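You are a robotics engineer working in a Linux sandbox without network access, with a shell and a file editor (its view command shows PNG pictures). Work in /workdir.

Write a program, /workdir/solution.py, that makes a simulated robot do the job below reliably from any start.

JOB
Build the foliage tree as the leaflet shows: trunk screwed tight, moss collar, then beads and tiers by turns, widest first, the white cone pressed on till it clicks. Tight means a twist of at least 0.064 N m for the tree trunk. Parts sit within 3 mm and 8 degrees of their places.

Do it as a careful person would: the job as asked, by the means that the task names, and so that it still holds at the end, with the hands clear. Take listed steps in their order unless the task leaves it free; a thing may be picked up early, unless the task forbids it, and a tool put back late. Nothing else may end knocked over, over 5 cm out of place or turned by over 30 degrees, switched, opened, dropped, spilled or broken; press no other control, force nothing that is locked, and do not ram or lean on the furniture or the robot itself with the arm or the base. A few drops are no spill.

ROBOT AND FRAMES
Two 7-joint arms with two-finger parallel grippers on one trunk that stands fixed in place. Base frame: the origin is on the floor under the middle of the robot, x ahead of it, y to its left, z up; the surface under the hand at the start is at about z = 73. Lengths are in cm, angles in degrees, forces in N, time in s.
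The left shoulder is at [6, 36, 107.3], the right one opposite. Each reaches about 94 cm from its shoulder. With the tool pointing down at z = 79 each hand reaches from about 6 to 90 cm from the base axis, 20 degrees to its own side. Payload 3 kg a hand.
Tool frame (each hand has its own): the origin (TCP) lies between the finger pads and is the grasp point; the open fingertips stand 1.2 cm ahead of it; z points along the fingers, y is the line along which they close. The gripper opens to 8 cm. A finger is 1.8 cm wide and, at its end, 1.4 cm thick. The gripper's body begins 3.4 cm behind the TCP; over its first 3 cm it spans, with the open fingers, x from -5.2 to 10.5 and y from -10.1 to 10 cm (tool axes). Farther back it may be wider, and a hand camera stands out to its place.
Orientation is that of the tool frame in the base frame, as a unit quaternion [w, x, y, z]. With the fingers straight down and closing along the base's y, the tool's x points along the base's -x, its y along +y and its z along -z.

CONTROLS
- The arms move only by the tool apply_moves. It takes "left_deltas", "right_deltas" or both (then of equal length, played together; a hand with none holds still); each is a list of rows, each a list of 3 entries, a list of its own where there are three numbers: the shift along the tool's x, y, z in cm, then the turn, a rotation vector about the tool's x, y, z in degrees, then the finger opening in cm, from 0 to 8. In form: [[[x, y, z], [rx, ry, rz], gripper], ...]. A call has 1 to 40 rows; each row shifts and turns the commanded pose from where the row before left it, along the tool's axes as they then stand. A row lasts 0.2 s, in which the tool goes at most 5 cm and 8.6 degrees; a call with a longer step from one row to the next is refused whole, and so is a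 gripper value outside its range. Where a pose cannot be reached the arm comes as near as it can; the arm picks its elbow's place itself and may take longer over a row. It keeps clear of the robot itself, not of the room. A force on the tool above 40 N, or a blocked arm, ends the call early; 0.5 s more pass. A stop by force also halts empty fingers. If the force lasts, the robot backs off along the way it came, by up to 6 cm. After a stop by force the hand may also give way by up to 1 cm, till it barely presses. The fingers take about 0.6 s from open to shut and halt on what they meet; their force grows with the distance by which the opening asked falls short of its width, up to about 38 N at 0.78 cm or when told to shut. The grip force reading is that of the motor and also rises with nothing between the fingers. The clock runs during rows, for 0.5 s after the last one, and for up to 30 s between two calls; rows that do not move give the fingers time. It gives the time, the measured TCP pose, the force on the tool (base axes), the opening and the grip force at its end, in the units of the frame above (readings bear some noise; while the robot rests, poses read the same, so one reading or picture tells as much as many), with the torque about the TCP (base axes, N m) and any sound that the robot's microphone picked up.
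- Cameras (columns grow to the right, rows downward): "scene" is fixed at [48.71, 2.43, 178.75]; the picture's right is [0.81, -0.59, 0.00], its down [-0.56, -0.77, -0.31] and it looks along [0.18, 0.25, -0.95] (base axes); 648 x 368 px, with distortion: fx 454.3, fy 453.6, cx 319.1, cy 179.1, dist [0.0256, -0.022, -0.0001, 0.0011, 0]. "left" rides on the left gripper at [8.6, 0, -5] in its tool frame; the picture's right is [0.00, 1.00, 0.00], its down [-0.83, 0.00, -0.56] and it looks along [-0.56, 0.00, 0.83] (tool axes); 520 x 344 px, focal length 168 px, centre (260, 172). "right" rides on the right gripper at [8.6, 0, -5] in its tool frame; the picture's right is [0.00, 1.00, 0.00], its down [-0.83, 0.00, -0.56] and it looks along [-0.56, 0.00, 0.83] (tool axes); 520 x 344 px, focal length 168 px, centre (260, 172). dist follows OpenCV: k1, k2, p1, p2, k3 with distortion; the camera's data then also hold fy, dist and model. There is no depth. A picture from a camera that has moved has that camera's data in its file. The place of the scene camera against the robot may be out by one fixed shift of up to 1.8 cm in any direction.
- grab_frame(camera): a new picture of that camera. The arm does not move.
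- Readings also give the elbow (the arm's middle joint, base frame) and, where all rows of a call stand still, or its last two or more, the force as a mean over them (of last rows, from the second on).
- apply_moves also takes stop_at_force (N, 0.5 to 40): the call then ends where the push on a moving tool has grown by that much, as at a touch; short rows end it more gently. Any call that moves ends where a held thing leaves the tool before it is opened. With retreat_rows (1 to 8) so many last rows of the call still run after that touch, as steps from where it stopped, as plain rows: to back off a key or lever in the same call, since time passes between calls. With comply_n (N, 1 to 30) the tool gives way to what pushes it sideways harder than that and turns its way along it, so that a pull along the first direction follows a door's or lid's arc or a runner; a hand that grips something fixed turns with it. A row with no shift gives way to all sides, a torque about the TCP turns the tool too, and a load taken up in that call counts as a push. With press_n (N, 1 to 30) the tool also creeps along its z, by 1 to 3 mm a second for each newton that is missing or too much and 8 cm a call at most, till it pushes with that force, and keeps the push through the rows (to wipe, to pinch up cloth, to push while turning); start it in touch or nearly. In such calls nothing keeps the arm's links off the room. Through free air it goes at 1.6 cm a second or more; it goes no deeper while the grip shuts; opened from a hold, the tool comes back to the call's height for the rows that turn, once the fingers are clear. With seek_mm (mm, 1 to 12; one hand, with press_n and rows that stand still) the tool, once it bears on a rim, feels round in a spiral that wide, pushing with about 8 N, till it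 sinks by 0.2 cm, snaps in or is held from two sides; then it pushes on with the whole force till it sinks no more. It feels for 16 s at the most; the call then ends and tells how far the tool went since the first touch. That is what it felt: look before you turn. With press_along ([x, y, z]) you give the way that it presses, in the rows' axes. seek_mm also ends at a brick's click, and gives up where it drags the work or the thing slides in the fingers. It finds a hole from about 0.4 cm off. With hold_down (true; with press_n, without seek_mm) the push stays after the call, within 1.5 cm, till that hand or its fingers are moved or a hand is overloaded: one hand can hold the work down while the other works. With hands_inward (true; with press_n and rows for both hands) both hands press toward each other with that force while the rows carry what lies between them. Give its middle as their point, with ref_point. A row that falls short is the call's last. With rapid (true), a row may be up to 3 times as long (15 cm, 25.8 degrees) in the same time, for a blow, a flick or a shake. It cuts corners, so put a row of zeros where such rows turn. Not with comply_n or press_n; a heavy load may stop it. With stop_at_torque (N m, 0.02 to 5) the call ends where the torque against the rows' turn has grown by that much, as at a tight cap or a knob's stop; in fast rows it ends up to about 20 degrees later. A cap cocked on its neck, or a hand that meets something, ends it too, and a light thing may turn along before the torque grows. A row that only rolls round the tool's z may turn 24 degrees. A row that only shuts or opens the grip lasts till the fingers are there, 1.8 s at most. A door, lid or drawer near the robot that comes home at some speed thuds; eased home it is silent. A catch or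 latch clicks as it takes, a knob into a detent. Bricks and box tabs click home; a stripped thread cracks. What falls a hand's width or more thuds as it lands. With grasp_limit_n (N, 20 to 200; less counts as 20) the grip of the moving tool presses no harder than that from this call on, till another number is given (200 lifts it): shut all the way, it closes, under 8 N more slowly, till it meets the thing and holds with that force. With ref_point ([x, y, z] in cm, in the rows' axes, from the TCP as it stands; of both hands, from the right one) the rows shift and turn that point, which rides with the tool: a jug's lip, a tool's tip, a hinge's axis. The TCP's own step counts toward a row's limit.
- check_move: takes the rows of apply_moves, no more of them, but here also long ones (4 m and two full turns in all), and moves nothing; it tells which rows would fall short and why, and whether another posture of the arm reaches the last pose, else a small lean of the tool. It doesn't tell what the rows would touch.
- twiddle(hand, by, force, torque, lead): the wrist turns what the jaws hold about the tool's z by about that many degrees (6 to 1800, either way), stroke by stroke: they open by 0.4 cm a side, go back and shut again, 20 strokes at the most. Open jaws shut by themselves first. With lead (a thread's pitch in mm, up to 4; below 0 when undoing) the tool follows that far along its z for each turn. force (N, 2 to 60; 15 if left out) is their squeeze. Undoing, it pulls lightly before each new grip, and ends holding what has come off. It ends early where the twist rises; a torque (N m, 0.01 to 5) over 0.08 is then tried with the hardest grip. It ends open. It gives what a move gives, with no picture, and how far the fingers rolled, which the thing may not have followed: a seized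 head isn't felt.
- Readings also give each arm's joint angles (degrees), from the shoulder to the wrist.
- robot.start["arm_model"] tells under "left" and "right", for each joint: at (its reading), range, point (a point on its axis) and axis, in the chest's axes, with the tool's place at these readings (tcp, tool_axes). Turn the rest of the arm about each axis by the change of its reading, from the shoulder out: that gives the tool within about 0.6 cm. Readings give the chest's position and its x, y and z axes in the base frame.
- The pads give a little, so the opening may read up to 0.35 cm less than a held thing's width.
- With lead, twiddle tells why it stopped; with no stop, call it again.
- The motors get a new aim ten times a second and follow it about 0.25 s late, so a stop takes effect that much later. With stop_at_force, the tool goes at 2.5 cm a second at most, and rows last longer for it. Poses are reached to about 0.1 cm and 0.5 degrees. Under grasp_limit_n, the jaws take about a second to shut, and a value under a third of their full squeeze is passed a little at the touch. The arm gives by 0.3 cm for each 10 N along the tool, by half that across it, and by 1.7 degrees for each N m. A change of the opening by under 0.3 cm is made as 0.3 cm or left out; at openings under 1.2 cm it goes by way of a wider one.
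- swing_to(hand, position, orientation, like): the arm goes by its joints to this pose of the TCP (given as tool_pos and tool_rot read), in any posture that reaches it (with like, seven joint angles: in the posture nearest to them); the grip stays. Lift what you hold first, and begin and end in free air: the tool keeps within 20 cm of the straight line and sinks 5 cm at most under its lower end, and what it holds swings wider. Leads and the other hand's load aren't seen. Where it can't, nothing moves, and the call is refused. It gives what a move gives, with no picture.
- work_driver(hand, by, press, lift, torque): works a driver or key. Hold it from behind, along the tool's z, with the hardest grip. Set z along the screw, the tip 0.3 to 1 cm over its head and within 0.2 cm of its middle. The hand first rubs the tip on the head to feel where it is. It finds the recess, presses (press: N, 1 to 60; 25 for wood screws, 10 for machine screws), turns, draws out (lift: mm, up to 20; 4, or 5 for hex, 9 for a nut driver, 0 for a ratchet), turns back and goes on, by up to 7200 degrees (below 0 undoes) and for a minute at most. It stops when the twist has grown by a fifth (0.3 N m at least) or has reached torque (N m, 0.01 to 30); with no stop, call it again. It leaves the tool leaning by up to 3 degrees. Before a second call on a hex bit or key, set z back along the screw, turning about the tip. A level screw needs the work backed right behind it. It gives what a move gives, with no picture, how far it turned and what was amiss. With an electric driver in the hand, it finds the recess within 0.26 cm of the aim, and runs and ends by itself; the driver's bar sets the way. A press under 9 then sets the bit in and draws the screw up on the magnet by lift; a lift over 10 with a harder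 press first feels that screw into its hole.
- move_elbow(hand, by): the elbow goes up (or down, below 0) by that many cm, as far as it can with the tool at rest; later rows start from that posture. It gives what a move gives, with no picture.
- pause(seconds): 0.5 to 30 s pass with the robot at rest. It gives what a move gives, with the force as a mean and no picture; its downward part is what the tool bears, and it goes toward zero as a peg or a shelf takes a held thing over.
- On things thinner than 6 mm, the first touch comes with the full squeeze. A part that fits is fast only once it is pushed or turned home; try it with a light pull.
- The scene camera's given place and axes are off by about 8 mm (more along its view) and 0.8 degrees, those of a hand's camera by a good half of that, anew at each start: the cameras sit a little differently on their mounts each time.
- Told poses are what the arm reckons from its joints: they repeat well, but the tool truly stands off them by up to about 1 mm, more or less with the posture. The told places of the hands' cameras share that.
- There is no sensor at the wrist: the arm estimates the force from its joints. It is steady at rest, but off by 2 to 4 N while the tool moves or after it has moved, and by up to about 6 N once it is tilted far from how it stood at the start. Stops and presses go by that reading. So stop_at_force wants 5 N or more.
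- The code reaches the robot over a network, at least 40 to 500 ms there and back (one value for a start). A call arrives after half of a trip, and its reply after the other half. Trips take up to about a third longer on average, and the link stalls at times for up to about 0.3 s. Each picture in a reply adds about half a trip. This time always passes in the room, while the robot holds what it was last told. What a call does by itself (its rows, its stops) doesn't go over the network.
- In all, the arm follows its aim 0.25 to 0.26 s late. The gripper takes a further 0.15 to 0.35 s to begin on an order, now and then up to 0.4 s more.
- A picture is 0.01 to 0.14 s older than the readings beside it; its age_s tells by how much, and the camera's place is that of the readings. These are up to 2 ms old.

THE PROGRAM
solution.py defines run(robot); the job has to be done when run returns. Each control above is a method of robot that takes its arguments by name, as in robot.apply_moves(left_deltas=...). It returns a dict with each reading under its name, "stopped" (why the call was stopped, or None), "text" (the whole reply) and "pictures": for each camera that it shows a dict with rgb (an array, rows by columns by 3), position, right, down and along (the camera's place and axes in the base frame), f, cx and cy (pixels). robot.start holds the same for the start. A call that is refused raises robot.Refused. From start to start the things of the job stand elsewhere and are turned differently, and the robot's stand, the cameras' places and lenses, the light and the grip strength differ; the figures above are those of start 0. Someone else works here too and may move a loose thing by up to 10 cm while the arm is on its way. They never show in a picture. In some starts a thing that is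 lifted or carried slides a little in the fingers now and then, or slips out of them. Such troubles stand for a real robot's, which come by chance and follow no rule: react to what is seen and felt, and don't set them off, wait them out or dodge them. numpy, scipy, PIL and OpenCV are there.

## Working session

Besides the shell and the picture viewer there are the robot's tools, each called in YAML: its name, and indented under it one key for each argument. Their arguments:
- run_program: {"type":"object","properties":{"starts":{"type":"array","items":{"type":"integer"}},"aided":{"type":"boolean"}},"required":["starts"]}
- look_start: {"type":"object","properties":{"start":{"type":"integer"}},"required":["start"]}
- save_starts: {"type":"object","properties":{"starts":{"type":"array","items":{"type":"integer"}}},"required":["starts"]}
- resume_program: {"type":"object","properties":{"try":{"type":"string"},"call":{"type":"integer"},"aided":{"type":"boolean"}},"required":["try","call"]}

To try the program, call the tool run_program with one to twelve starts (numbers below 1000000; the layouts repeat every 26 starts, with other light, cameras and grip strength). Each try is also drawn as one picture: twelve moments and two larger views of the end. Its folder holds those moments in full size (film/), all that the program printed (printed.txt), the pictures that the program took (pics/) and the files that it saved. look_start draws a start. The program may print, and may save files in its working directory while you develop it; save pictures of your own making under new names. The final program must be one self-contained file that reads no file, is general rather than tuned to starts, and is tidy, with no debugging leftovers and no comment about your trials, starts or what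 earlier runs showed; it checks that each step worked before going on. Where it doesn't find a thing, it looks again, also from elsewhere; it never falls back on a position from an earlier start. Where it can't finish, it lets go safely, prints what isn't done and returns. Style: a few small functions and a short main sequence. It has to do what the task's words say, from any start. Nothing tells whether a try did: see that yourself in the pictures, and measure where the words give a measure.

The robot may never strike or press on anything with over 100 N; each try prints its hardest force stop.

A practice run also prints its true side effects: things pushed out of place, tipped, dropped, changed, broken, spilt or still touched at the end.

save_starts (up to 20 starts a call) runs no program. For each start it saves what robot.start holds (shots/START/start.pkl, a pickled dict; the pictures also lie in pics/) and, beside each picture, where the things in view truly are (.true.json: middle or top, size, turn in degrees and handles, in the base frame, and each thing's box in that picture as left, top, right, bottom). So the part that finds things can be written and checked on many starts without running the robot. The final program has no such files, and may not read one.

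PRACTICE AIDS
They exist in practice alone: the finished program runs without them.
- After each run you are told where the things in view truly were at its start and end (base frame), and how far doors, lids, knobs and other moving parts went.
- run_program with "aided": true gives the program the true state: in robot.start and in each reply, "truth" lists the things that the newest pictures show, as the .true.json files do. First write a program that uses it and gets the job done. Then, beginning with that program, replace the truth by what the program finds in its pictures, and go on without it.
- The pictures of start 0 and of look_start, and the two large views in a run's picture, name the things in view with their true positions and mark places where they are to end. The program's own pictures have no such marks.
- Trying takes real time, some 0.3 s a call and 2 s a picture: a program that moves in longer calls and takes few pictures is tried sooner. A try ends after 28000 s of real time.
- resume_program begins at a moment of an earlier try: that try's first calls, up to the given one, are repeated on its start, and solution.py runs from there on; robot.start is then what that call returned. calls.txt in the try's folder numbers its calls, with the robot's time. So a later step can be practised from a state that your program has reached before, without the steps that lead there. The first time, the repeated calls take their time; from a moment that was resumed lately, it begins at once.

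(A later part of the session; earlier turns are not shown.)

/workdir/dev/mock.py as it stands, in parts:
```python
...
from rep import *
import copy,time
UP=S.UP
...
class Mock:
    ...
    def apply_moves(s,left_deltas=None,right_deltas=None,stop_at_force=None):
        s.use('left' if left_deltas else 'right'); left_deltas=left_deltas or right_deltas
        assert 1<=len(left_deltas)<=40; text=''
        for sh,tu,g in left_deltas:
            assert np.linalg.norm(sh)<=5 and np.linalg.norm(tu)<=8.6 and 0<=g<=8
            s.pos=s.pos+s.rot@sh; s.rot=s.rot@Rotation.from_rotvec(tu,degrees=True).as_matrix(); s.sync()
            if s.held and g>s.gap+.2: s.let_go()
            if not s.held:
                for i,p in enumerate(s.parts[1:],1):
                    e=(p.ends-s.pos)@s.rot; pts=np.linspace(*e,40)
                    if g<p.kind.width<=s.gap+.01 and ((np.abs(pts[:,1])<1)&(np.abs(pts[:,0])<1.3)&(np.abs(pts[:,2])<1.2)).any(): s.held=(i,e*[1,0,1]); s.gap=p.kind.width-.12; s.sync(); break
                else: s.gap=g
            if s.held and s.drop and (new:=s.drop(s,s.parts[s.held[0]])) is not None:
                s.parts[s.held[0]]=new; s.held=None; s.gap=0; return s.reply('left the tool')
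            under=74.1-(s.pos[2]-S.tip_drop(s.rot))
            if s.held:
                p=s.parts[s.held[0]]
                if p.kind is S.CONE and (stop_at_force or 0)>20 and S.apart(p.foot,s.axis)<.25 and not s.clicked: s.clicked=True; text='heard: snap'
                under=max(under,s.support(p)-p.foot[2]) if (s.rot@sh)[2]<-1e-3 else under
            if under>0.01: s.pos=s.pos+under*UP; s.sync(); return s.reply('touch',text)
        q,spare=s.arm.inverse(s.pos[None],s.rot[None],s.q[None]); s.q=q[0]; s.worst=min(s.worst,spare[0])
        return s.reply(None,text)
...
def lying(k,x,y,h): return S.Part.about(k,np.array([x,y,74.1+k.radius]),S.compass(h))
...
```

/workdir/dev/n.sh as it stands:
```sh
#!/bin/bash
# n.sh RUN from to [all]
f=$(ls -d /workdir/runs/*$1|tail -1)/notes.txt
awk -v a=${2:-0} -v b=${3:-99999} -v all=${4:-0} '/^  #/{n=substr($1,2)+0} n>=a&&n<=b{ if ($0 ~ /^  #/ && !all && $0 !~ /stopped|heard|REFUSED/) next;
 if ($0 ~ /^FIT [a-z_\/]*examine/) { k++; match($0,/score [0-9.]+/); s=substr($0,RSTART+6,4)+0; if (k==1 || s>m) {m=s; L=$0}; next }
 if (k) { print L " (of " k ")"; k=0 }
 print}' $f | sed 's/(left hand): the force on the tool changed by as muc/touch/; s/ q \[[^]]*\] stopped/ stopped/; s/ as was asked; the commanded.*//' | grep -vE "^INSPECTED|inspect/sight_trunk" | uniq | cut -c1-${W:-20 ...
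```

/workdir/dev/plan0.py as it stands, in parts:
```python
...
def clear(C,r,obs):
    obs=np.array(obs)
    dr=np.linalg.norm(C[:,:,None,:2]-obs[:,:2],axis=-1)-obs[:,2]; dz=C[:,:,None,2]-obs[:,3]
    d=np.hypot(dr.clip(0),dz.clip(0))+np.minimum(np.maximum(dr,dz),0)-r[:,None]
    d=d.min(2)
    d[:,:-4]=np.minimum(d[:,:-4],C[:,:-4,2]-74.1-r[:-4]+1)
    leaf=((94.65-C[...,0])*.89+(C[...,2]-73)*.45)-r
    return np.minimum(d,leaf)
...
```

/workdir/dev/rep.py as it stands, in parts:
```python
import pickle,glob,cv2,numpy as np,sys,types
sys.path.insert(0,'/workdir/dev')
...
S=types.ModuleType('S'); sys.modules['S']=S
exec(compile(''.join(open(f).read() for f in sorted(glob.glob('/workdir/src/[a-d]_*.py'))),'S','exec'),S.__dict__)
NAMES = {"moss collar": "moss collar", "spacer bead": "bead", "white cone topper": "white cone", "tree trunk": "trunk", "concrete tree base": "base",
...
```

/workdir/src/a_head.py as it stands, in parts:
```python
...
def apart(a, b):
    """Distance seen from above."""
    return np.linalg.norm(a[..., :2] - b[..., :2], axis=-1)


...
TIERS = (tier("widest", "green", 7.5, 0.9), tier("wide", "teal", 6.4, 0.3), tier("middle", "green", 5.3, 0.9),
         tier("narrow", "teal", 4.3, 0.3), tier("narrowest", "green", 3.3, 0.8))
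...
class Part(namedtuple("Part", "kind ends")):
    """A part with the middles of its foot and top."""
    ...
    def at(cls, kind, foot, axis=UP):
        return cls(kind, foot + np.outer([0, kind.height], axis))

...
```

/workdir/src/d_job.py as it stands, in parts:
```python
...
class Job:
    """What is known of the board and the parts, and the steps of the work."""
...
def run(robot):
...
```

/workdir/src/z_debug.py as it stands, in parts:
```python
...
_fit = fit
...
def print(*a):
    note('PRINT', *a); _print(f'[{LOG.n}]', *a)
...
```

```bash
cd /workdir/dev; sed -i "s#glob.glob('/workdir/src/\[a-d\]_\*.py')#glob.glob('/workdir/'+os.environ.get('SRC','src')+'/[a-d]_*.py')#; s/^import pickle,glob/import os,pickle,glob/" rep.py; sed -i 's/s.worst=min(s.worst,spare\[0\])/s.worst=min(s.worst,spare[0]); spare[0]<3 and print("   limit",s.n,s.pos,s.q.round(),[f.name for f in traceback.extract_stack() if f.filename=="S"][2:5])/; s/^import copy,time/import copy,time,traceback/' mock.py; SRC=src_023 timeout 200 python mock.py d & timeout 200 python mock.py d > /tmp/o; wait; echo; cat /tmp/o
```

```text
Setback: left the tool
Setback: left the tool
   limit 423 [ 44.01  41.99 108.31] [  4. -46. -20. 166.  13.  30. 133.] ['make_way', 'change_hands', 'park']
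examined bead [66.21 60.54 75.4 ] [-0.36 -0.93  0.  ]
examined white cone [63.96 -4.71 75.15] [0.94 0.33 0.  ]
The tree is built.
848 ['moss collar', 'bead', 'widest tier', 'bead', 'wide tier', 'bead', 'middle tier', 'bead', 'narrow tier', 'bead', 'narrowest tier', 'white cone'] True -14.155341037826759 39.29157018661499

Setback: left the tool
   limit 425 [ 44.01  41.99 108.31] [  4. -46. -20. 166.  13.  30. 133.] ['make_way', 'change_hands', 'park']
   limit 452 [ 44.01 -42.01 108.31] [   5.  -40.  -18.  158.   -1.   44. -214.] ['make_way', 'change_hands', 'park']
examined bead [66.21 60.54 75.4 ] [-0.36 -0.93  0.  ]
Setback: the bead has gone from its place
Setback: the bead has gone from its place
Setback: the bead finds no footing
Setback: the bead finds no footing
Setback: the bead finds no footing
Setback: the bead finds no footing
examined bead [66.31 62.58 75.4 ] [-0.82  0.58  0.  ]
Setback: left the tool
examined white cone [63.94 -4.75 75.15] [0.93 0.36 0.  ]
The tree is built.
1290 ['moss collar', 'bead', 'widest tier', 'bead', 'wide tier', 'bead', 'middle tier', 'bead', 'narrow tier', 'bead', 'narrowest tier', 'white cone'] True -14.155341037826759 68.63122797012329
```

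```bash
cd /workdir/dev; cat > m11.py <<'EOF'
from mock import *
todo={S.CONE:lying(S.CONE,66,-4,20),S.BEAD:lying(S.BEAD,66,60,70)}
m=Mock(drop=lambda s,p: todo.pop(p.kind,None) if p.foot[2]>85 else None)
m.parts[10]=S.Part.at(S.TIERS[1],np.array([85.5,-7,74.4]))
_f=S.Job.examine; _fit=S.fit; out=[]
def fit(*a,**k):
    r=_fit(*a,**k); out.append(r); return r
S.fit=fit
def ex(j,p):
    out.clear()
    try: r=_f(j,p)
    finally:
        if p.kind in (S.BEAD,S.CONE):
            t=min((q for q in m.parts if q.kind is p.kind),key=lambda q:S.apart(q.middle,p.middle))
            print(m.n,'done',j.done,p.kind.name,'from',p.foot,'true',t.middle,t.axis,'|',*['%.2f %s %s'%(s,q.middle,q.axis) for q,s in [out[0]]+sorted(out[1:],key=lambda r:-r[1])[:1]])
    return r
S.Job.examine=ex
S.run(m)
EOF
timeout 300 python m11.py | cut -c1-220
```

```text
64 done 0 white cone from [85.01 30.49 74.1 ] true [85.4 30.5 76.2] [0. 0. 1.] | 0.75 [85.42 30.5  76.2 ] [0. 0. 1.]
95 done 0 bead from [79.76 27.49 74.1 ] true [79.7 27.5 74.7] [0. 0. 1.] | 0.68 [79.71 27.5  74.7 ] [0. 0. 1.]
Setback: left the tool
124 done 0 bead from [79.76 21.74 74.1 ] true [79.7 21.7 74.7] [0. 0. 1.] | 0.68 [79.7  21.71 74.7 ] [0. 0. 1.]
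279 done 2 bead from [79.76 33.24 74.1 ] true [79.7 33.3 74.7] [0. 0. 1.] | 0.68 [79.7  33.29 74.7 ] [0. 0. 1.]
375 done 4 bead from [70.26  9.24 74.1 ] true [70.2  9.  74.7] [0. 0. 1.] | 0.68 [70.2   9.01 74.7 ] [0. 0. 1.]
   limit 424 [ 44.01  41.99 108.31] [  4. -46. -20. 166.  13.  30. 133.] ['make_way', 'change_hands', 'park']
   limit 451 [ 44.01 -42.01 108.31] [   5.  -40.  -18.  158.   -1.   44. -214.] ['make_way', 'change_hands', 'park']
524 done 6 bead from [65.51  4.49 74.1 ] true [65.28  4.48 74.7 ] [0. 0. 1.] | 0.68 [65.28  4.48 74.7 ] [0. 0. 1.]
620 done 8 bead from [72.26  3.49 74.1 ] true [72.3  3.  74.7] [0. 0. 1.] | 0.68 [72.3   3.01 74.7 ] [0. 0. 1.]
716 done 10 bead from [66.01 60.24 74.1 ] true [66.  60.  75.4] [0.34 0.94 0.  ] | 0.41 [65.7 59.5 74.7] [0. 0. 1.] 0.61 [65.99 59.98 75.36] [-0.36 -0.93  0.1 ]
757 done 10 bead from [65.51 62.99 74.1 ] true [65.4  62.85 75.4 ] [0.71 0.7  0.  ] | 0.42 [64.96 62.48 74.7 ] [0. 0. 1.] 0.50 [65.37 62.83 75.38] [0. 0. 1.]
Setback: the bead has gone from its place
789 done 10 bead from [65.51 63.24 74.1 ] true [65.4  62.85 75.4 ] [0.71 0.7  0.  ] | 0.42 [65.   62.49 74.7 ] [0. 0. 1.] 0.51 [65.35 62.82 75.37] [0. 0. 1.]
Setback: the bead has gone from its place
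821 done 10 bead from [65.51 62.99 74.1 ] true [65.4  62.85 75.4 ] [0.71 0.7  0.  ] | 0.42 [64.98 62.5  74.7 ] [0. 0. 1.] 0.51 [65.32 62.8  75.35] [0. 0. 1.]
Setback: the bead finds no footing
887 done 10 bead from [65.51 62.99 74.1 ] true [65.5 62.9 75.4] [-0.1   0.99  0.  ] | 0.35 [65.18 62.74 74.7 ] [0. 0. 1.] 0.46 [65.21 62.89 74.89] [ 0.38 -0.89  0.26]
Setback: the bead finds no footing
953 done 10 bead from [65.51 63.24 74.1 ] true [65.52 62.92 75.4 ] [-0.31  0.95  0.  ] | 0.34 [65.23 62.87 74.7 ] [0. 0. 1.] 0.54 [65.51 62.95 75.38] [ 0.11 -0.99 -0.09]
1049 done 12 white cone from [69.76 57.74 74.1 ] true [69.71 58.48 76.2 ] [0. 0. 1.] | 0.74 [69.73 58.49 76.2 ] [0. 0. 1.]
Setback: left the tool
1102 done 12 white cone from [64.51 -4.76 74.1 ] true [66.   -4.   75.15] [0.94 0.34 0.  ] | 0.41 [64.54 -4.47 76.2 ] [0. 0. 1.] 0.75 [65.93 -4.   74.99] [ 0.93  0.35 -0.11]
The tree is built.
```

```bash
cd /workdir; cat > dev/plans.txt <<'EOF'
{252:{'tier':('down',0.05,0.2,6)},
 253:{'tier':('down',0.05,0.2,6)},
 254:{'bead':('down',0.05,0.2,5),'collar':('down',0.05,0.2,4)},
 255:{'collar':('down',0.05,0.2,4),'cone':('down',0.05,0.2,5)},
}
EOF
cat dev/mkdrops.py; python dev/mkdrops.py; ./build.sh src/z_debug.py dev/drops_gen.py
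```

```text
import pickle,sys,numpy as np
plans=eval(open('/workdir/dev/plans.txt').read())
P={}
for s,p in plans.items():
    st=pickle.load(open(f'/workdir/shots/{s}/start.pkl','rb'))
    P[tuple(float(x) for x in np.round(st['pictures']['scene']['position'],2))]=p
assert len(P)==len(plans)
open('/workdir/dev/drops_gen.py','w').write(open('/workdir/src/y_drops.py').read().replace('__PLANS__',repr(P)))
1094 solution.py
```

run_program:
  starts: [252,253,254,255,256,257,258,259,260,261,262,263]
  aided: true

```text
start 252: the program ran to its end; ended at 2635 s after 1456 calls; force stops 0; side effects: tree tier0 on the floor; picture: runs/024_start252/film.png
truly, at the start (base frame, cm): moss collar middle [67.2, 40.0, 74.6], turned -90.0 degrees; spacer bead middle [79.7, 33.3, 74.7], turned -90.0 degrees; widest tier middle [82.7, 58.0, 75.2], turned -90.0 degrees; spacer bead middle [79.6, 27.5, 74.7], turned -90.0 degrees; wide tier middle [83.7, -3.5, 74.9], turned -90.0 degrees; spacer bead middle [79.7, 21.7, 74.7], turned -90.0 degrees; middle tier middle [81.7, 11.3, 75.2], turned -90.0 degrees; spacer bead middle [70.2, 9.0, 74.7], turned -90.0 degrees; narrow tier middle [79.7, 42.7, 74.9], turned -90.0 degrees; spacer bead middle [72.3, 3.0, 74.7], turned -90.0 degrees; narrowest tier middle [69.2, 50.0, 75.2], turned -90.0 degrees; tree trunk middle [67.7, 16.0, 81.7], turned -90.0 degrees; white cone topper middle [85.4, 30.5, 76.2], turned -90.0 degrees; concrete tree base middle [67.7, 27.5, 76.8], turned -90.0 degrees
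truly, at the end (base frame, cm): moss collar middle [67.7, 27.3, 78.6], turned -147.0 degrees; spacer bead middle [67.8, 27.3, 79.7], turned -154.0 degrees; widest tier middle [36.4, 50.1, 1.5], turned 155.0 degrees; spacer bead middle [67.6, -2.3, 74.7], turned -106.0 degrees; wide tier middle [83.7, -3.5, 74.9], turned -90.0 degrees; spacer bead middle [64.5, 5.5, 74.7], turned -90.0 degrees; middle tier middle [81.7, 11.3, 75.2], turned -90.0 degrees; spacer bead middle [70.2, 9.0, 74.7], turned -90.0 degrees; narrow tier middle [79.7, 42.7, 74.9], turned -90.0 degrees; spacer bead middle [72.3, 3.0, 74.7], turned -90.0 degrees; narrowest tier middle [69.2, 50.0, 75.2], turned -90.0 degrees; tree trunk middle [67.8, 27.4, 85.7], turned -88.0 degrees; white cone topper middle [69.4, 59.3, 76.2], turned -90.0 degrees; concrete tree base middle [67.8, 27.4, 76.8], turned -94.0 degrees
[100] Setback: the bead has gone from its place
[385] TEST DROP widest tier [ 64.56  29.07 100.23]
[390] Setback: test drop
[425] Setback: the widest tier is not in sight
[460] Setback: the widest tier is not in sight
[495] Setback: the widest tier is not in sight
[530] Setback: the widest tier is not in sight
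[567] Setback: the widest tier is not in sight
[604] Setback: the widest tier is not in sight
[639] Setback: the widest tier is not in sight
[674] Setback: the widest tier is not in sight
[711] Setback: the widest tier is not in sight
[746] Setback: the widest tier is not in sight
[781] Setback: the widest tier is not in sight
[816] Setback: the widest tier is not in sight
[851] Setback: the widest tier is not in sight
[886] Setback: the widest tier is not in sight
[921] Setback: the widest tier is not in sight
[956] Setback: the widest tier is not in sight
[991] Setback: the widest tier is not in sight
[1026] Setback: the widest tier is not in sight
[1061] Setback: the widest tier is not in sight
[1096] Setback: the widest tier is not in sight
[1131] Setback: the widest tier is not in sight
[1166] Setback: the widest tier is not in sight
[1201] Setback: the widest tier is not in sight
[1236] Setback: the widest tier is not in sight
[1273] Setback: the widest tier is not in sight
[1310] Setback: the widest tier is not in sight
[1345] Setback: the widest tier is not in sight
[1380] Setback: the widest tier is not in sight
[1417] Setback: the widest tier is not in sight
[1452] Setback: the widest tier is not in sight
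[1456] Not done (the widest tier is not in sight): widest tier, bead, wide tier, bead, middle tier, bead, narrow tier, bead, narrowest tier, white cone.

start 253: the program ran to its end; ended at 2848 s after 1386 calls; force stops 0; side effects: none; picture: runs/024_start253/film.png
truly, at the start (base frame, cm): moss collar middle [67.2, 40.0, 74.6], turned -90.0 degrees; spacer bead middle [79.7, 33.3, 74.7], turned -90.0 degrees; widest tier middle [82.7, 58.0, 75.2], turned -90.0 degrees; spacer bead middle [79.6, 27.5, 74.7], turned -90.0 degrees; wide tier middle [83.7, -3.5, 74.9], turned -90.0 degrees; spacer bead middle [79.7, 21.7, 74.7], turned -90.0 degrees; middle tier middle [81.7, 11.3, 75.2], turned -90.0 degrees; spacer bead middle [70.2, 9.0, 74.7], turned -90.0 degrees; narrow tier middle [79.7, 42.7, 74.9], turned -90.0 degrees; spacer bead middle [72.3, 3.0, 74.7], turned -90.0 degrees; narrowest tier middle [69.2, 50.0, 75.2], turned -90.0 degrees; tree trunk middle [67.7, 16.0, 81.7], turned -90.0 degrees; white cone topper middle [85.4, 30.5, 76.2], turned -90.0 degrees; concrete tree base middle [67.7, 27.5, 76.8], turned -90.0 degrees; tree board middle [76.2, 27.5, 75.0], turned -90.0 degrees
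truly, at the end (base frame, cm): moss collar middle [67.4, 27.3, 78.6], turned 161.0 degrees; spacer bead middle [67.5, 27.4, 79.7], turned -159.0 degrees; widest tier middle [56.0, 45.5, 74.2], turned 168.0 degrees; spacer bead middle [69.3, -3.6, 74.7], turned -78.0 degrees; wide tier middle [83.7, -3.5, 74.9], turned -90.0 degrees; spacer bead middle [64.7, 4.1, 74.7], turned -90.0 degrees; middle tier middle [81.7, 11.3, 75.2], turned -90.0 degrees; spacer bead middle [70.2, 9.0, 74.7], turned -90.0 degrees; narrow tier middle [79.7, 42.7, 74.9], turned -90.0 degrees; spacer bead middle [72.3, 3.0, 74.7], turned -90.0 degrees; narrowest tier middle [69.2, 50.0, 75.2], turned -90.0 degrees; tree trunk middle [67.4, 27.4, 85.7], turned -75.0 degrees; white cone topper middle [67.9, 59.4, 76.2], turned -89.0 degrees; concrete tree base middle [67.4, 27.4, 76.8], turned -92.0 degrees
[346] TEST DROP widest tier [ 65.    31.57 100.15]
[351] Setback: test drop
[386] Setback: the widest tier is not in sight
[439] Setback: the fingers missed the widest tier
[466] Setback: the widest tier has gone from its place
[486] Setback: the widest tier is not in sight
[528] Setback: the widest tier has gone from its place
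[555] Setback: the widest tier has gone from its place
[575] Setback: the widest tier is not in sight
[617] Setback: the widest tier has gone from its place
[644] Setback: the widest tier has gone from its place
[664] Setback: the widest tier is not in sight
[719] Setback: the fingers missed the widest tier
[739] Setback: the widest tier is not in sight
[776] Setback: the widest tier is not in sight
[829] Setback: the fingers missed the widest tier
[849] Setback: the widest tier is not in sight
[884] Setback: the widest tier is not in sight
[937] Setback: the fingers missed the widest tier
[957] Setback: the widest tier is not in sight
[992] Setback: the widest tier is not in sight
[1043] Setback: the fingers missed the widest tier
[1063] Setback: the widest tier is not in sight
[1100] Setback: the widest tier is not in sight
[1137] Setback: the widest tier is not in sight
[1172] Setback: the widest tier is not in sight
[1207] Setback: the widest tier is not in sight
[1242] Setback: the widest tier is not in sight
[1277] Setback: the widest tier is not in sight
[1312] Setback: the widest tier is not in sight
[1347] Setback: the widest tier is not in sight
[1382] Setback: the widest tier is not in sight
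[1386] Not done (the widest tier is not in sight): widest tier, bead, wide tier, bead, middle tier, bead, narrow tier, bead, narrowest tier, white cone.

start 254: the program ran to its end; ended at 4196 s after 2093 calls; force stops 0; side effects: none; picture: runs/024_start254/film.png
truly, at the start (base frame, cm): moss collar middle [67.2, 40.0, 74.6], turned -90.0 degrees; spacer bead middle [79.7, 33.3, 74.7], turned -90.0 degrees; widest tier middle [82.7, 58.0, 75.2], turned -90.0 degrees; spacer bead middle [79.6, 27.5, 74.7], turned -90.0 degrees; wide tier middle [83.7, -3.5, 74.9], turned -90.0 degrees; spacer bead middle [79.7, 21.7, 74.7], turned -90.0 degrees; middle tier middle [81.7, 11.3, 75.2], turned -90.0 degrees; spacer bead middle [70.2, 9.0, 74.7], turned -90.0 degrees; narrow tier middle [79.7, 42.7, 74.9], turned -90.0 degrees; spacer bead middle [72.3, 3.0, 74.7], turned -90.0 degrees; narrowest tier middle [69.2, 50.0, 75.2], turned -90.0 degrees; tree trunk middle [67.7, 16.0, 81.7], turned -90.0 degrees; white cone topper middle [85.4, 30.5, 76.2], turned -90.0 degrees; concrete tree base middle [67.7, 27.5, 76.8], turned -90.0 degrees
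truly, at the end (base frame, cm): moss collar middle [67.6, 27.5, 78.6], turned -14.0 degrees; widest tier middle [67.6, 27.4, 80.5], turned -129.0 degrees; spacer bead middle [56.2, 31.4, 73.6], turned -68.0 degrees; wide tier middle [67.6, 27.5, 83.4], turned -19.0 degrees; spacer bead middle [56.3, 27.5, 73.6], turned -35.0 degrees; middle tier middle [67.7, 27.5, 85.7], turned -78.0 degrees; narrow tier middle [79.7, 42.7, 74.9], turned -90.0 degrees; narrowest tier middle [69.2, 50.0, 75.2], turned -90.0 degrees; tree trunk middle [67.6, 27.5, 85.7], turned -76.0 degrees; white cone topper middle [69.3, 59.1, 76.2], turned -90.0 degrees; concrete tree base middle [67.6, 27.5, 76.8], turned -93.0 degrees
[285] TEST DROP moss collar [ 66.59  24.98 100.29]
[290] Setback: test drop
[325] Setback: the moss collar is not in sight
[427] TEST DROP bead [ 70.1   32.28 100.49]
[432] Setback: test drop
[586] TEST DROP bead [ 56.17  27.47 100.77]
[591] Setback: test drop
[749] TEST DROP bead [ 56.13  31.43 100.14]
[754] Setback: test drop
[878] Setback: the bead does not go on
[1025] Setback: the bead is not in sight
[1062] Setback: the bead is not in sight
[1099] Setback: the bead is not in sight
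[1134] Setback: the bead is not in sight
[1171] Setback: the bead is not in sight
[1206] Setback: the bead is not in sight
[1241] Setback: the bead is not in sight
[1276] Setback: the bead is not in sight
[1311] Setback: the bead is not in sight
[1346] Setback: the bead is not in sight
[1381] Setback: the bead is not in sight
[1416] Setback: the bead is not in sight
[1451] Setback: the bead is not in sight
[1486] Setback: the bead is not in sight
[1521] Setback: the bead is not in sight
[1556] Setback: the bead is not in sight
[1591] Setback: the bead is not in sight
[1626] Setback: the bead is not in sight
[1661] Setback: the bead is not in sight
[1696] Setback: the bead is not in sight
[1731] Setback: the bead is not in sight
[1768] Setback: the bead is not in sight
[1803] Setback: the bead is not in sight
[1838] Setback: the bead is not in sight
[1875] Setback: the bead is not in sight
[1914] Setback: the bead is not in sight
[1964] Setback: the bead is out of the hand's reach
[1984] Setback: the bead is not in sight
[2019] Setback: the bead is not in sight
[2054] Setback: the bead is not in sight
[2089] Setback: the bead is not in sight
[2093] Not done (the bead is not in sight): bead, narrow tier, bead, narrowest tier, white cone.

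start 255: the program ran to its end; ended at 2604 s after 1301 calls; force stops 0; side effects: tree moss on the floor; picture: runs/024_start255/film.png
truly, at the start (base frame, cm): moss collar middle [67.2, 40.0, 74.6], turned -90.0 degrees; spacer bead middle [79.7, 33.3, 74.7], turned -90.0 degrees; widest tier middle [82.7, 58.0, 75.2], turned -90.0 degrees; spacer bead middle [79.6, 27.5, 74.7], turned -90.0 degrees; wide tier middle [83.7, -3.5, 74.9], turned -90.0 degrees; spacer bead middle [79.7, 21.7, 74.7], turned -90.0 degrees; middle tier middle [81.7, 11.3, 75.2], turned -90.0 degrees; spacer bead middle [70.2, 9.0, 74.7], turned -90.0 degrees; narrow tier middle [79.7, 42.7, 74.9], turned -90.0 degrees; spacer bead middle [72.3, 3.0, 74.7], turned -90.0 degrees; narrowest tier middle [69.2, 50.0, 75.2], turned -90.0 degrees; tree trunk middle [67.7, 16.0, 81.7], turned -90.0 degrees; white cone topper middle [85.4, 30.5, 76.2], turned -90.0 degrees; concrete tree base middle [67.7, 27.5, 76.8], turned -90.0 degrees; tree board middle [76.2, 27.5, 75.0], turned -90.0 degrees
truly, at the end (base frame, cm): moss collar middle [32.9, 61.9, 0.9], turned 9.0 degrees; spacer bead middle [79.7, 33.3, 74.7], turned -90.0 degrees; widest tier middle [82.7, 58.0, 75.2], turned -90.0 degrees; spacer bead middle [64.3, 6.2, 74.7], turned -42.0 degrees; wide tier middle [83.7, -3.5, 74.9], turned -90.0 degrees; spacer bead middle [68.9, -2.6, 74.7], turned -90.0 degrees; middle tier middle [81.7, 11.3, 75.2], turned -90.0 degrees; spacer bead middle [70.2, 9.0, 74.7], turned -90.0 degrees; narrow tier middle [79.7, 42.7, 74.9], turned -90.0 degrees; spacer bead middle [72.3, 3.0, 74.7], turned -90.0 degrees; narrowest tier middle [69.2, 50.0, 75.2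], turned -90.0 degrees; tree trunk middle [67.7, 27.5, 85.7], turned -73.0 degrees; white cone topper middle [69.0, 58.8, 76.2], turned -90.0 degrees; concrete tree base middle [67.7, 27.5, 76.8], turned -91.0 degrees
[253] TEST DROP moss collar [ 66.52  30.28 100.68]
[258] Setback: test drop
[295] Setback: the moss collar is not in sight
[330] Setback: the moss collar is not in sight
[365] Setback: the moss collar is not in sight
[400] Setback: the moss collar is not in sight
[437] Setback: the moss collar is not in sight
[472] Setback: the moss collar is not in sight
[507] Setback: the moss collar is not in sight
[542] Setback: the moss collar is not in sight
[577] Setback: the moss collar is not in sight
[614] Setback: the moss collar is not in sight
[651] Setback: the moss collar is not in sight
[686] Setback: the moss collar is not in sight
[721] Setback: the moss collar is not in sight
[758] Setback: the moss collar is not in sight
[793] Setback: the moss collar is not in sight
[828] Setback: the moss collar is not in sight
[865] Setback: the moss collar is not in sight
[900] Setback: the moss collar is not in sight
[935] Setback: the moss collar is not in sight
[972] Setback: the moss collar is not in sight
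[1007] Setback: the moss collar is not in sight
[1044] Setback: the moss collar is not in sight
[1081] Setback: the moss collar is not in sight
[1116] Setback: the moss collar is not in sight
[1153] Setback: the moss collar is not in sight
[1188] Setback: the moss collar is not in sight
[1223] Setback: the moss collar is not in sight
[1260] Setback: the moss collar is not in sight
[1297] Setback: the moss collar is not in sight
[1301] Not done (the moss collar is not in sight): moss collar, bead, widest tier, bead, wide tier, bead, middle tier, bead, narrow tier, bead, narrowest tier, white cone.

start 256: the program ran to its end; ended at 1809 s after 860 calls; force stops 0; side effects: none; picture: runs/024_start256/film.png
truly, at the start (base frame, cm): moss collar middle [67.2, 40.0, 74.6], turned -90.0 degrees; spacer bead middle [79.7, 33.3, 74.7], turned -90.0 degrees; widest tier middle [82.7, 58.0, 75.2], turned -90.0 degrees; spacer bead middle [79.6, 27.5, 74.7], turned -90.0 degrees; wide tier middle [83.7, -3.5, 74.9], turned -90.0 degrees; spacer bead middle [79.7, 21.7, 74.7], turned -90.0 degrees; middle tier middle [81.7, 11.3, 75.2], turned -90.0 degrees; spacer bead middle [70.2, 9.0, 74.7], turned -90.0 degrees; narrow tier middle [79.7, 42.7, 74.9], turned -90.0 degrees; spacer bead middle [72.3, 3.0, 74.7], turned -90.0 degrees; narrowest tier middle [69.2, 50.0, 75.2], turned -90.0 degrees; tree trunk middle [67.7, 16.0, 81.7], turned -90.0 degrees; white cone topper middle [85.4, 30.5, 76.2], turned -90.0 degrees; concrete tree base middle [67.7, 27.5, 76.8], turned -90.0 degrees
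truly, at the end (base frame, cm): moss collar middle [67.8, 27.5, 78.6], turned -147.0 degrees; widest tier middle [67.7, 27.5, 80.5], turned -114.0 degrees; wide tier middle [67.7, 27.5, 83.4], turned -19.0 degrees; middle tier middle [67.7, 27.5, 85.7], turned -69.0 degrees; narrow tier middle [67.7, 27.5, 88.6], turned 158.0 degrees; narrowest tier middle [67.8, 27.5, 90.9], turned -6.0 degrees; white cone topper middle [67.8, 27.5, 94.4], turned -104.0 degrees; concrete tree base middle [67.8, 27.5, 76.8], turned -93.0 degrees
[100] Setback: the bead has gone from its place
[860] The tree is built.

start 257: the program ran to its end; ended at 1697 s after 857 calls; force stops 0; side effects: none; picture: runs/024_start257/film.png
truly, at the start (base frame, cm): moss collar middle [67.2, 40.0, 74.6], turned -90.0 degrees; spacer bead middle [79.7, 33.3, 74.7], turned -90.0 degrees; widest tier middle [82.7, 58.0, 75.2], turned -90.0 degrees; spacer bead middle [79.6, 27.5, 74.7], turned -90.0 degrees; wide tier middle [83.7, -3.5, 74.9], turned -90.0 degrees; spacer bead middle [79.7, 21.7, 74.7], turned -90.0 degrees; middle tier middle [81.7, 11.3, 75.2], turned -90.0 degrees; spacer bead middle [70.2, 9.0, 74.7], turned -90.0 degrees; narrow tier middle [79.7, 42.7, 74.9], turned -90.0 degrees; spacer bead middle [72.3, 3.0, 74.7], turned -90.0 degrees; narrowest tier middle [69.2, 50.0, 75.2], turned -90.0 degrees; tree trunk middle [67.7, 16.0, 81.7], turned -90.0 degrees; white cone topper middle [85.4, 30.5, 76.2], turned -90.0 degrees; concrete tree base middle [67.7, 27.5, 76.8], turned -90.0 degrees
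truly, at the end (base frame, cm): moss collar middle [67.7, 27.4, 78.6], turned 161.0 degrees; widest tier middle [67.7, 27.5, 80.5], turned -114.0 degrees; wide tier middle [67.6, 27.5, 83.4], turned -18.0 degrees; middle tier middle [67.6, 27.4, 85.7], turned -78.0 degrees; narrow tier middle [67.7, 27.4, 88.6], turned 161.0 degrees; narrowest tier middle [67.7, 27.4, 90.9], turned -5.0 degrees; white cone topper middle [67.7, 27.4, 94.4], turned -114.0 degrees; concrete tree base middle [67.7, 27.4, 76.8], turned -97.0 degrees
[857] The tree is built.

start 258: the program ran to its end; ended at 1762 s after 816 calls; force stops 0; side effects: none; picture: runs/024_start258/film.png
truly, at the start (base frame, cm): moss collar middle [67.2, 40.0, 74.6], turned -90.0 degrees; spacer bead middle [79.7, 33.3, 74.7], turned -90.0 degrees; widest tier middle [82.7, 58.0, 75.2], turned -90.0 degrees; spacer bead middle [79.6, 27.5, 74.7], turned -90.0 degrees; wide tier middle [83.7, -3.5, 74.9], turned -90.0 degrees; spacer bead middle [79.7, 21.7, 74.7], turned -90.0 degrees; middle tier middle [81.7, 11.3, 75.2], turned -90.0 degrees; spacer bead middle [70.2, 9.0, 74.7], turned -90.0 degrees; narrow tier middle [79.7, 42.7, 74.9], turned -90.0 degrees; spacer bead middle [72.3, 3.0, 74.7], turned -90.0 degrees; narrowest tier middle [69.2, 50.0, 75.2], turned -90.0 degrees; tree trunk middle [67.7, 16.0, 81.7], turned -90.0 degrees; white cone topper middle [85.4, 30.5, 76.2], turned -90.0 degrees; concrete tree base middle [67.7, 27.5, 76.8], turned -90.0 degrees
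truly, at the end (base frame, cm): moss collar middle [67.6, 27.5, 78.6], turned 160.0 degrees; widest tier middle [67.6, 27.5, 80.5], turned -114.0 degrees; wide tier middle [67.7, 27.5, 83.4], turned -18.0 degrees; middle tier middle [67.6, 27.5, 85.7], turned -78.0 degrees; narrow tier middle [67.7, 27.5, 88.6], turned -64.0 degrees; narrowest tier middle [67.7, 27.5, 90.9], turned -125.0 degrees; white cone topper middle [67.7, 27.5, 94.4], turned -114.0 degrees; concrete tree base middle [67.7, 27.5, 76.8], turned -92.0 degrees
[816] The tree is built.

start 259: the program ran to its end; ended at 2395 s after 1169 calls; force stops 0; side effects: none; picture: runs/024_start259/film.png
truly, at the start (base frame, cm): moss collar middle [67.2, 40.0, 74.6], turned -90.0 degrees; spacer bead middle [79.7, 33.3, 74.7], turned -90.0 degrees; widest tier middle [82.7, 58.0, 75.2], turned -90.0 degrees; spacer bead middle [79.6, 27.5, 74.7], turned -90.0 degrees; wide tier middle [83.7, -3.5, 74.9], turned -90.0 degrees; spacer bead middle [79.7, 21.7, 74.7], turned -90.0 degrees; middle tier middle [81.7, 11.3, 75.2], turned -90.0 degrees; spacer bead middle [70.2, 9.0, 74.7], turned -90.0 degrees; narrow tier middle [79.7, 42.7, 74.9], turned -90.0 degrees; spacer bead middle [72.3, 3.0, 74.7], turned -90.0 degrees; narrowest tier middle [69.2, 50.0, 75.2], turned -90.0 degrees; tree trunk middle [67.7, 16.0, 81.7], turned -90.0 degrees; white cone topper middle [85.4, 30.5, 76.2], turned -90.0 degrees; concrete tree base middle [67.7, 27.5, 76.8], turned -90.0 degrees
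truly, at the end (base frame, cm): moss collar middle [68.0, 27.3, 78.6], turned 155.0 degrees; widest tier middle [68.1, 27.3, 80.5], turned -115.0 degrees; wide tier middle [68.1, 27.3, 83.4], turned 2.0 degrees; middle tier middle [68.1, 27.3, 85.7], turned -79.0 degrees; narrow tier middle [68.0, 27.3, 88.6], turned 160.0 degrees; narrowest tier middle [68.0, 27.3, 90.9], turned 36.0 degrees; white cone topper middle [68.0, 27.3, 94.4], turned -103.0 degrees; concrete tree base middle [68.0, 27.3, 76.8], turned -97.0 degrees
[339] Setback: the bead has gone from its place
[696] Setback: the bead does not go on
[830] Setback: the bead does not go on
[1045] Setback: stopped (left hand): the held thing left the tool; the commanded pose is now the measured one
[1169] The tree is built.

start 260: the program ran to its end; ended at 1769 s after 829 calls; force stops 0; side effects: none; picture: runs/024_start260/film.png
truly, at the start (base frame, cm): moss collar middle [67.2, 40.0, 74.6], turned -90.0 degrees; spacer bead middle [79.7, 33.3, 74.7], turned -90.0 degrees; widest tier middle [82.7, 58.0, 75.2], turned -90.0 degrees; spacer bead middle [79.6, 27.5, 74.7], turned -90.0 degrees; wide tier middle [83.7, -3.5, 74.9], turned -90.0 degrees; spacer bead middle [79.7, 21.7, 74.7], turned -90.0 degrees; middle tier middle [81.7, 11.3, 75.2], turned -90.0 degrees; spacer bead middle [70.2, 9.0, 74.7], turned -90.0 degrees; narrow tier middle [79.7, 42.7, 74.9], turned -90.0 degrees; spacer bead middle [72.3, 3.0, 74.7], turned -90.0 degrees; narrowest tier middle [69.2, 50.0, 75.2], turned -90.0 degrees; tree trunk middle [67.7, 16.0, 81.7], turned -90.0 degrees; white cone topper middle [85.4, 30.5, 76.2], turned -90.0 degrees; concrete tree base middle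 [67.7, 27.5, 76.8], turned -90.0 degrees; tree board middle [76.2, 27.5, 75.0], turned -90.0 degrees
truly, at the end (base frame, cm): moss collar middle [67.9, 27.5, 78.6], turned -157.0 degrees; widest tier middle [67.8, 27.4, 80.5], turned -114.0 degrees; wide tier middle [67.8, 27.5, 83.4], turned -19.0 degrees; middle tier middle [67.8, 27.5, 85.7], turned -77.0 degrees; narrow tier middle [67.8, 27.5, 88.6], turned 161.0 degrees; narrowest tier middle [67.9, 27.5, 90.9], turned -6.0 degrees; white cone topper middle [67.8, 27.5, 94.4], turned -112.0 degrees; concrete tree base middle [67.8, 27.5, 76.8], turned -93.0 degrees
[829] The tree is built.

start 261: the program ran to its end; ended at 1987 s after 964 calls; force stops 0; side effects: none; picture: runs/024_start261/film.png
truly, at the start (base frame, cm): moss collar middle [67.2, 40.0, 74.6], turned -90.0 degrees; spacer bead middle [79.7, 33.3, 74.7], turned -90.0 degrees; widest tier middle [82.7, 58.0, 75.2], turned -90.0 degrees; spacer bead middle [79.6, 27.5, 74.7], turned -90.0 degrees; wide tier middle [83.7, -3.5, 74.9], turned -90.0 degrees; spacer bead middle [79.7, 21.7, 74.7], turned -90.0 degrees; middle tier middle [81.7, 11.3, 75.2], turned -90.0 degrees; spacer bead middle [70.2, 9.0, 74.7], turned -90.0 degrees; narrow tier middle [79.7, 42.7, 74.9], turned -90.0 degrees; spacer bead middle [72.3, 3.0, 74.7], turned -90.0 degrees; narrowest tier middle [69.2, 50.0, 75.2], turned -90.0 degrees; tree trunk middle [67.7, 16.0, 81.7], turned -90.0 degrees; white cone topper middle [85.4, 30.5, 76.2], turned -90.0 degrees; concrete tree base middle [67.7, 27.5, 76.8], turned -90.0 degrees
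truly, at the end (base frame, cm): moss collar middle [67.6, 27.5, 78.6], turned 160.0 degrees; widest tier middle [67.6, 27.5, 80.5], turned -120.0 degrees; wide tier middle [67.6, 27.5, 83.4], turned -18.0 degrees; middle tier middle [67.6, 27.5, 85.7], turned -77.0 degrees; narrow tier middle [67.5, 27.5, 88.6], turned 159.0 degrees; narrowest tier middle [67.6, 27.5, 90.9], turned -6.0 degrees; white cone topper middle [67.6, 27.5, 94.4], turned -112.0 degrees; concrete tree base middle [67.6, 27.5, 76.8], turned -95.0 degrees
[140] Setback: stopped in row 3 (left hand): the held thing left the tool; the commanded pose is now the measured one
[171] Setback: stopped in row 1 (left hand): the held thing left the tool; the commanded pose is now the measured one
[200] Setback: the trunk can't be brought to its place
[964] The tree is built.

start 262: the program ran to its end; ended at 1800 s after 902 calls; force stops 0; side effects: none; picture: runs/024_start262/film.png
truly, at the start (base frame, cm): moss collar middle [67.2, 40.0, 74.6], turned -90.0 degrees; spacer bead middle [79.7, 33.3, 74.7], turned -90.0 degrees; widest tier middle [82.7, 58.0, 75.2], turned -90.0 degrees; spacer bead middle [79.6, 27.5, 74.7], turned -90.0 degrees; wide tier middle [83.7, -3.5, 74.9], turned -90.0 degrees; spacer bead middle [79.7, 21.7, 74.7], turned -90.0 degrees; middle tier middle [81.7, 11.3, 75.2], turned -90.0 degrees; spacer bead middle [70.2, 9.0, 74.7], turned -90.0 degrees; narrow tier middle [79.7, 42.7, 74.9], turned -90.0 degrees; spacer bead middle [72.3, 3.0, 74.7], turned -90.0 degrees; narrowest tier middle [69.2, 50.0, 75.2], turned -90.0 degrees; tree trunk middle [67.7, 16.0, 81.7], turned -90.0 degrees; white cone topper middle [85.4, 30.5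, 76.2], turned -90.0 degrees; concrete tree base middle [67.7, 27.5, 76.8], turned -90.0 degrees
truly, at the end (base frame, cm): moss collar middle [67.5, 27.4, 78.6], turned 161.0 degrees; widest tier middle [67.5, 27.4, 80.5], turned -113.0 degrees; wide tier middle [67.5, 27.4, 83.4], turned -12.0 degrees; middle tier middle [67.5, 27.4, 85.7], turned -71.0 degrees; narrow tier middle [67.5, 27.4, 88.6], turned 160.0 degrees; narrowest tier middle [67.5, 27.4, 90.9], turned -125.0 degrees; white cone topper middle [67.5, 27.4, 94.4], turned -113.0 degrees; concrete tree base middle [67.5, 27.4, 76.8], turned -93.0 degrees
[444] Setback: stopped (left hand): the held thing left the tool; the commanded pose is now the measured one
[902] The tree is built.

start 263: the program ran to its end; ended at 1720 s after 827 calls; force stops 0; side effects: none; picture: runs/024_start263/film.png
truly, at the start (base frame, cm): moss collar middle [67.2, 40.0, 74.6], turned -90.0 degrees; spacer bead middle [79.7, 33.3, 74.7], turned -90.0 degrees; widest tier middle [82.7, 58.0, 75.2], turned -90.0 degrees; spacer bead middle [79.6, 27.5, 74.7], turned -90.0 degrees; wide tier middle [83.7, -3.5, 74.9], turned -90.0 degrees; spacer bead middle [79.7, 21.7, 74.7], turned -90.0 degrees; middle tier middle [81.7, 11.3, 75.2], turned -90.0 degrees; spacer bead middle [70.2, 9.0, 74.7], turned -90.0 degrees; narrow tier middle [79.7, 42.7, 74.9], turned -90.0 degrees; spacer bead middle [72.3, 3.0, 74.7], turned -90.0 degrees; narrowest tier middle [69.2, 50.0, 75.2], turned -90.0 degrees; tree trunk middle [67.7, 16.0, 81.7], turned -90.0 degrees; white cone topper middle [85.4, 30.5, 76.2], turned -90.0 degrees; concrete tree base middle [67.7, 27.5, 76.8], turned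 -90.0 degrees; tree board middle [76.2, 27.5, 75.0], turned -90.0 degrees
truly, at the end (base frame, cm): moss collar middle [67.6, 27.4, 78.6], turned 161.0 degrees; widest tier middle [67.7, 27.4, 80.5], turned -116.0 degrees; wide tier middle [67.7, 27.4, 83.4], turned -18.0 degrees; middle tier middle [67.7, 27.4, 85.7], turned -78.0 degrees; narrow tier middle [67.6, 27.4, 88.6], turned 160.0 degrees; narrowest tier middle [67.6, 27.4, 90.9], turned -6.0 degrees; white cone topper middle [67.6, 27.4, 94.4], turned -113.0 degrees; concrete tree base middle [67.6, 27.4, 76.8], turned -92.0 degrees
[827] The tree is built.
```

```bash
cd /workdir/dev; W=220 ./n.sh 024_start259 615 800 | grep -v "^SURVEY" | head -64
```

```text
SWING fetch/mount_part/carry room 7.5 z [-0.12  0.13 -0.98] y [ 0.74  0.67 -0.  ] q [ 13.  19.  -4.  97.  -5.  72. -37.]
  #626 1398s apply tch/mount_part/touch_off [68.54, 28.2, 94.87] gap 2.36 F [0.0, -0.3, 1.8] stopped in row 14 touch
TOUCHED bead slid -0.07 [68.54 28.19 93.93]
  #633 1409s apply fetch/mount_part/lower [67.79, 27.51, 93.62] gap 2.36 F [-1.6, 0.8, 0.1] stopped in row 12 touch
  #638 1414s apply fetch/mount_part/lower [67.9, 27.43, 94.0] gap 2.36 F [-1.5, -0.7, 2.6] stopped in row 3 touchh
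  #643 1421s apply fetch/mount_part/lower [67.8, 27.63, 93.81] gap 2.36 F [-0.6, -0.3, 2.1] stopped in row 7 touchh
  #646 1426s apply fetch/mount_part/lower [67.65, 27.57, 92.8] gap 2.36 F [-1.3, 0.4, 2.5] stopped in row 10 touch
  #649 1430s apply fetch/mount_part/lower [67.62, 27.49, 92.85] gap 2.36 F [-0.1, 2.6, 2.1] stopped in row 5 touchh
  #652 1433s apply fetch/mount_part/lower [67.66, 27.34, 92.88] gap 2.36 F [-1.9, 1.9, 0.3] stopped in row 5 touchh
  #657 1439s apply fetch/mount_part/lower [67.85, 27.38, 92.86] gap 2.36 F [-1.6, 0.3, 1.0] stopped in row 5 touchh
  #662 1446s apply fetch/mount_part/lower [68.04, 27.45, 92.92] gap 2.36 F [-3.0, 0.1, 2.1] stopped in row 5 touchh
  #665 1449s apply fetch/mount_part/lower [67.93, 27.6, 92.9] gap 2.36 F [-1.6, -0.4, -0.1] stopped in row 5 touchh
  #670 1455s apply fetch/mount_part/lower [67.85, 27.71, 92.92] gap 2.36 F [-2.0, -2.3, 2.3] stopped in row 5 touchh
  #673 1459s apply fetch/mount_part/lower [67.57, 27.7, 93.27] gap 2.36 F [0.7, -2.8, 0.9] stopped in row 4 touchh
  #678 1466s apply fetch/mount_part/lower [67.59, 27.55, 92.8] gap 2.36 F [1.6, -0.4, 2.1] stopped in row 8 touchh
  #683 1472s apply fetch/mount_part/lower [67.55, 27.35, 92.86] gap 2.36 F [2.6, 1.1, 1.7] stopped in row 5 touchh
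  #688 1478s apply fetch/mount_part/lower [67.65, 27.22, 92.87] gap 2.36 F [-0.2, 2.4, 1.5] stopped in row 5 touchh
  #693 1484s apply fetch/mount_part/lower [67.8, 27.19, 92.86] gap 2.36 F [0.3, 2.2, 1.5] stopped in row 6 touchh
  #696 1488s apply fetch/mount_part/lower [67.96, 27.24, 92.84] gap 2.36 F [-1.8, 0.9, 1.9] stopped in row 6 touchh
PRINT Setback: the bead does not go on
GLIDE bead False [67.96 27.24 92.84] [ 11.7  26.5  -2.4 101.9  -6.   59.6 -34.7]
SWING recover/set_down/carry room 5.1 z [ 0.02  0.17 -0.98] y [ 0.99 -0.11 -0.  ] q [ 32.  42.  -6.  62.  -5.  80. -67.]
  #703 1511s apply recover/set_down [72.26, 3.06, 75.88] gap 2.36 F [0.1, -0.9, 2.5] stopped in row 18 touch
SWING free_tip/straddle room 17.5 z [ 0.  0. -1.] y [0. 1. 0.] q [  8.  15.   0. 105.   0.  60.   8.]
SWING free_tip/straddle room 17.5 z [ 0.  0. -1.] y [0.99 0.1  0.  ] q [  8.  15.   0. 105.   0.  60. -76.]
FIT examine bead pic120 score 0.57 foot [72.19  2.74 74.16] moved [-0.07 -0.02  0.  ] axis [0. 0. 1.] err [-0.01 -0.06] top 0.06 tilt 0 (of 1)
EXAMINED bead [72.19  2.74 74.16] [0. 0. 1.] err [-0.01 -0.06] top 0.06 tilt 0
SWING fetch/take room 5.1 z [ 0.05  0.17 -0.98] y [ 0.95 -0.31  0.  ] q [ 33.  40.  -6.  65.  -6.  76. -78.]
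FIT fetch/take bead pic121 score 0.63 foot [72.19  2.73 74.16] moved [ 0.   -0.01  0.  ] axis [0. 0. 1.] err [-0.01 -0.07] top 0.06 tilt 0
SWING fetch/mount_part/carry room 7.4 z [-0.14  0.1  -0.99] y [0.59 0.81 0.  ] q [ 12.  21.  -3.  95.  -3.  73. -26.]
  #766 1636s apply tch/mount_part/touch_off [68.76, 28.38, 94.65] gap 2.38 F [0.9, -0.3, 2.3] stopped in row 14 touch
TOUCHED bead slid -0.20 [68.61 28.24 93.86]
  #771 1644s apply fetch/mount_part/lower [67.98, 27.33, 93.55] gap 2.36 F [0.1, 0.8, 1.3] stopped in row 12 touch
  #774 1648s apply fetch/mount_part/lower [68.09, 27.33, 93.68] gap 2.36 F [-1.7, -0.4, 1.3] stopped in row 5 touchh
  #777 1652s apply fetch/mount_part/lower [68.03, 27.43, 93.58] gap 2.36 F [-0.3, -1.9, 2.3] stopped in row 5 touchh
  #780 1656s apply fetch/mount_part/lower [67.97, 27.48, 93.5] gap 2.36 F [-0.4, 0.1, 2.1] stopped in row 5 touchh
  #783 1660s apply fetch/mount_part/lower [67.88, 27.31, 92.41] gap 2.36 F [0.8, -0.5, 0.7] stopped in row 10 touch
  #788 1666s apply fetch/mount_part/lower [67.9, 27.25, 92.41] gap 2.36 F [-0.4, 0.7, 0.4] stopped in row 6 touchh
  #793 1672s apply fetch/mount_part/lower [68.05, 27.26, 92.47] gap 2.36 F [-1.6, 0.5, 0.9] stopped in row 5 touchh
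  #798 1678s apply fetch/mount_part/lower [68.24, 27.33, 92.62] gap 2.36 F [-2.8, -0.8, 0.6] stopped in row 4 touchh
```

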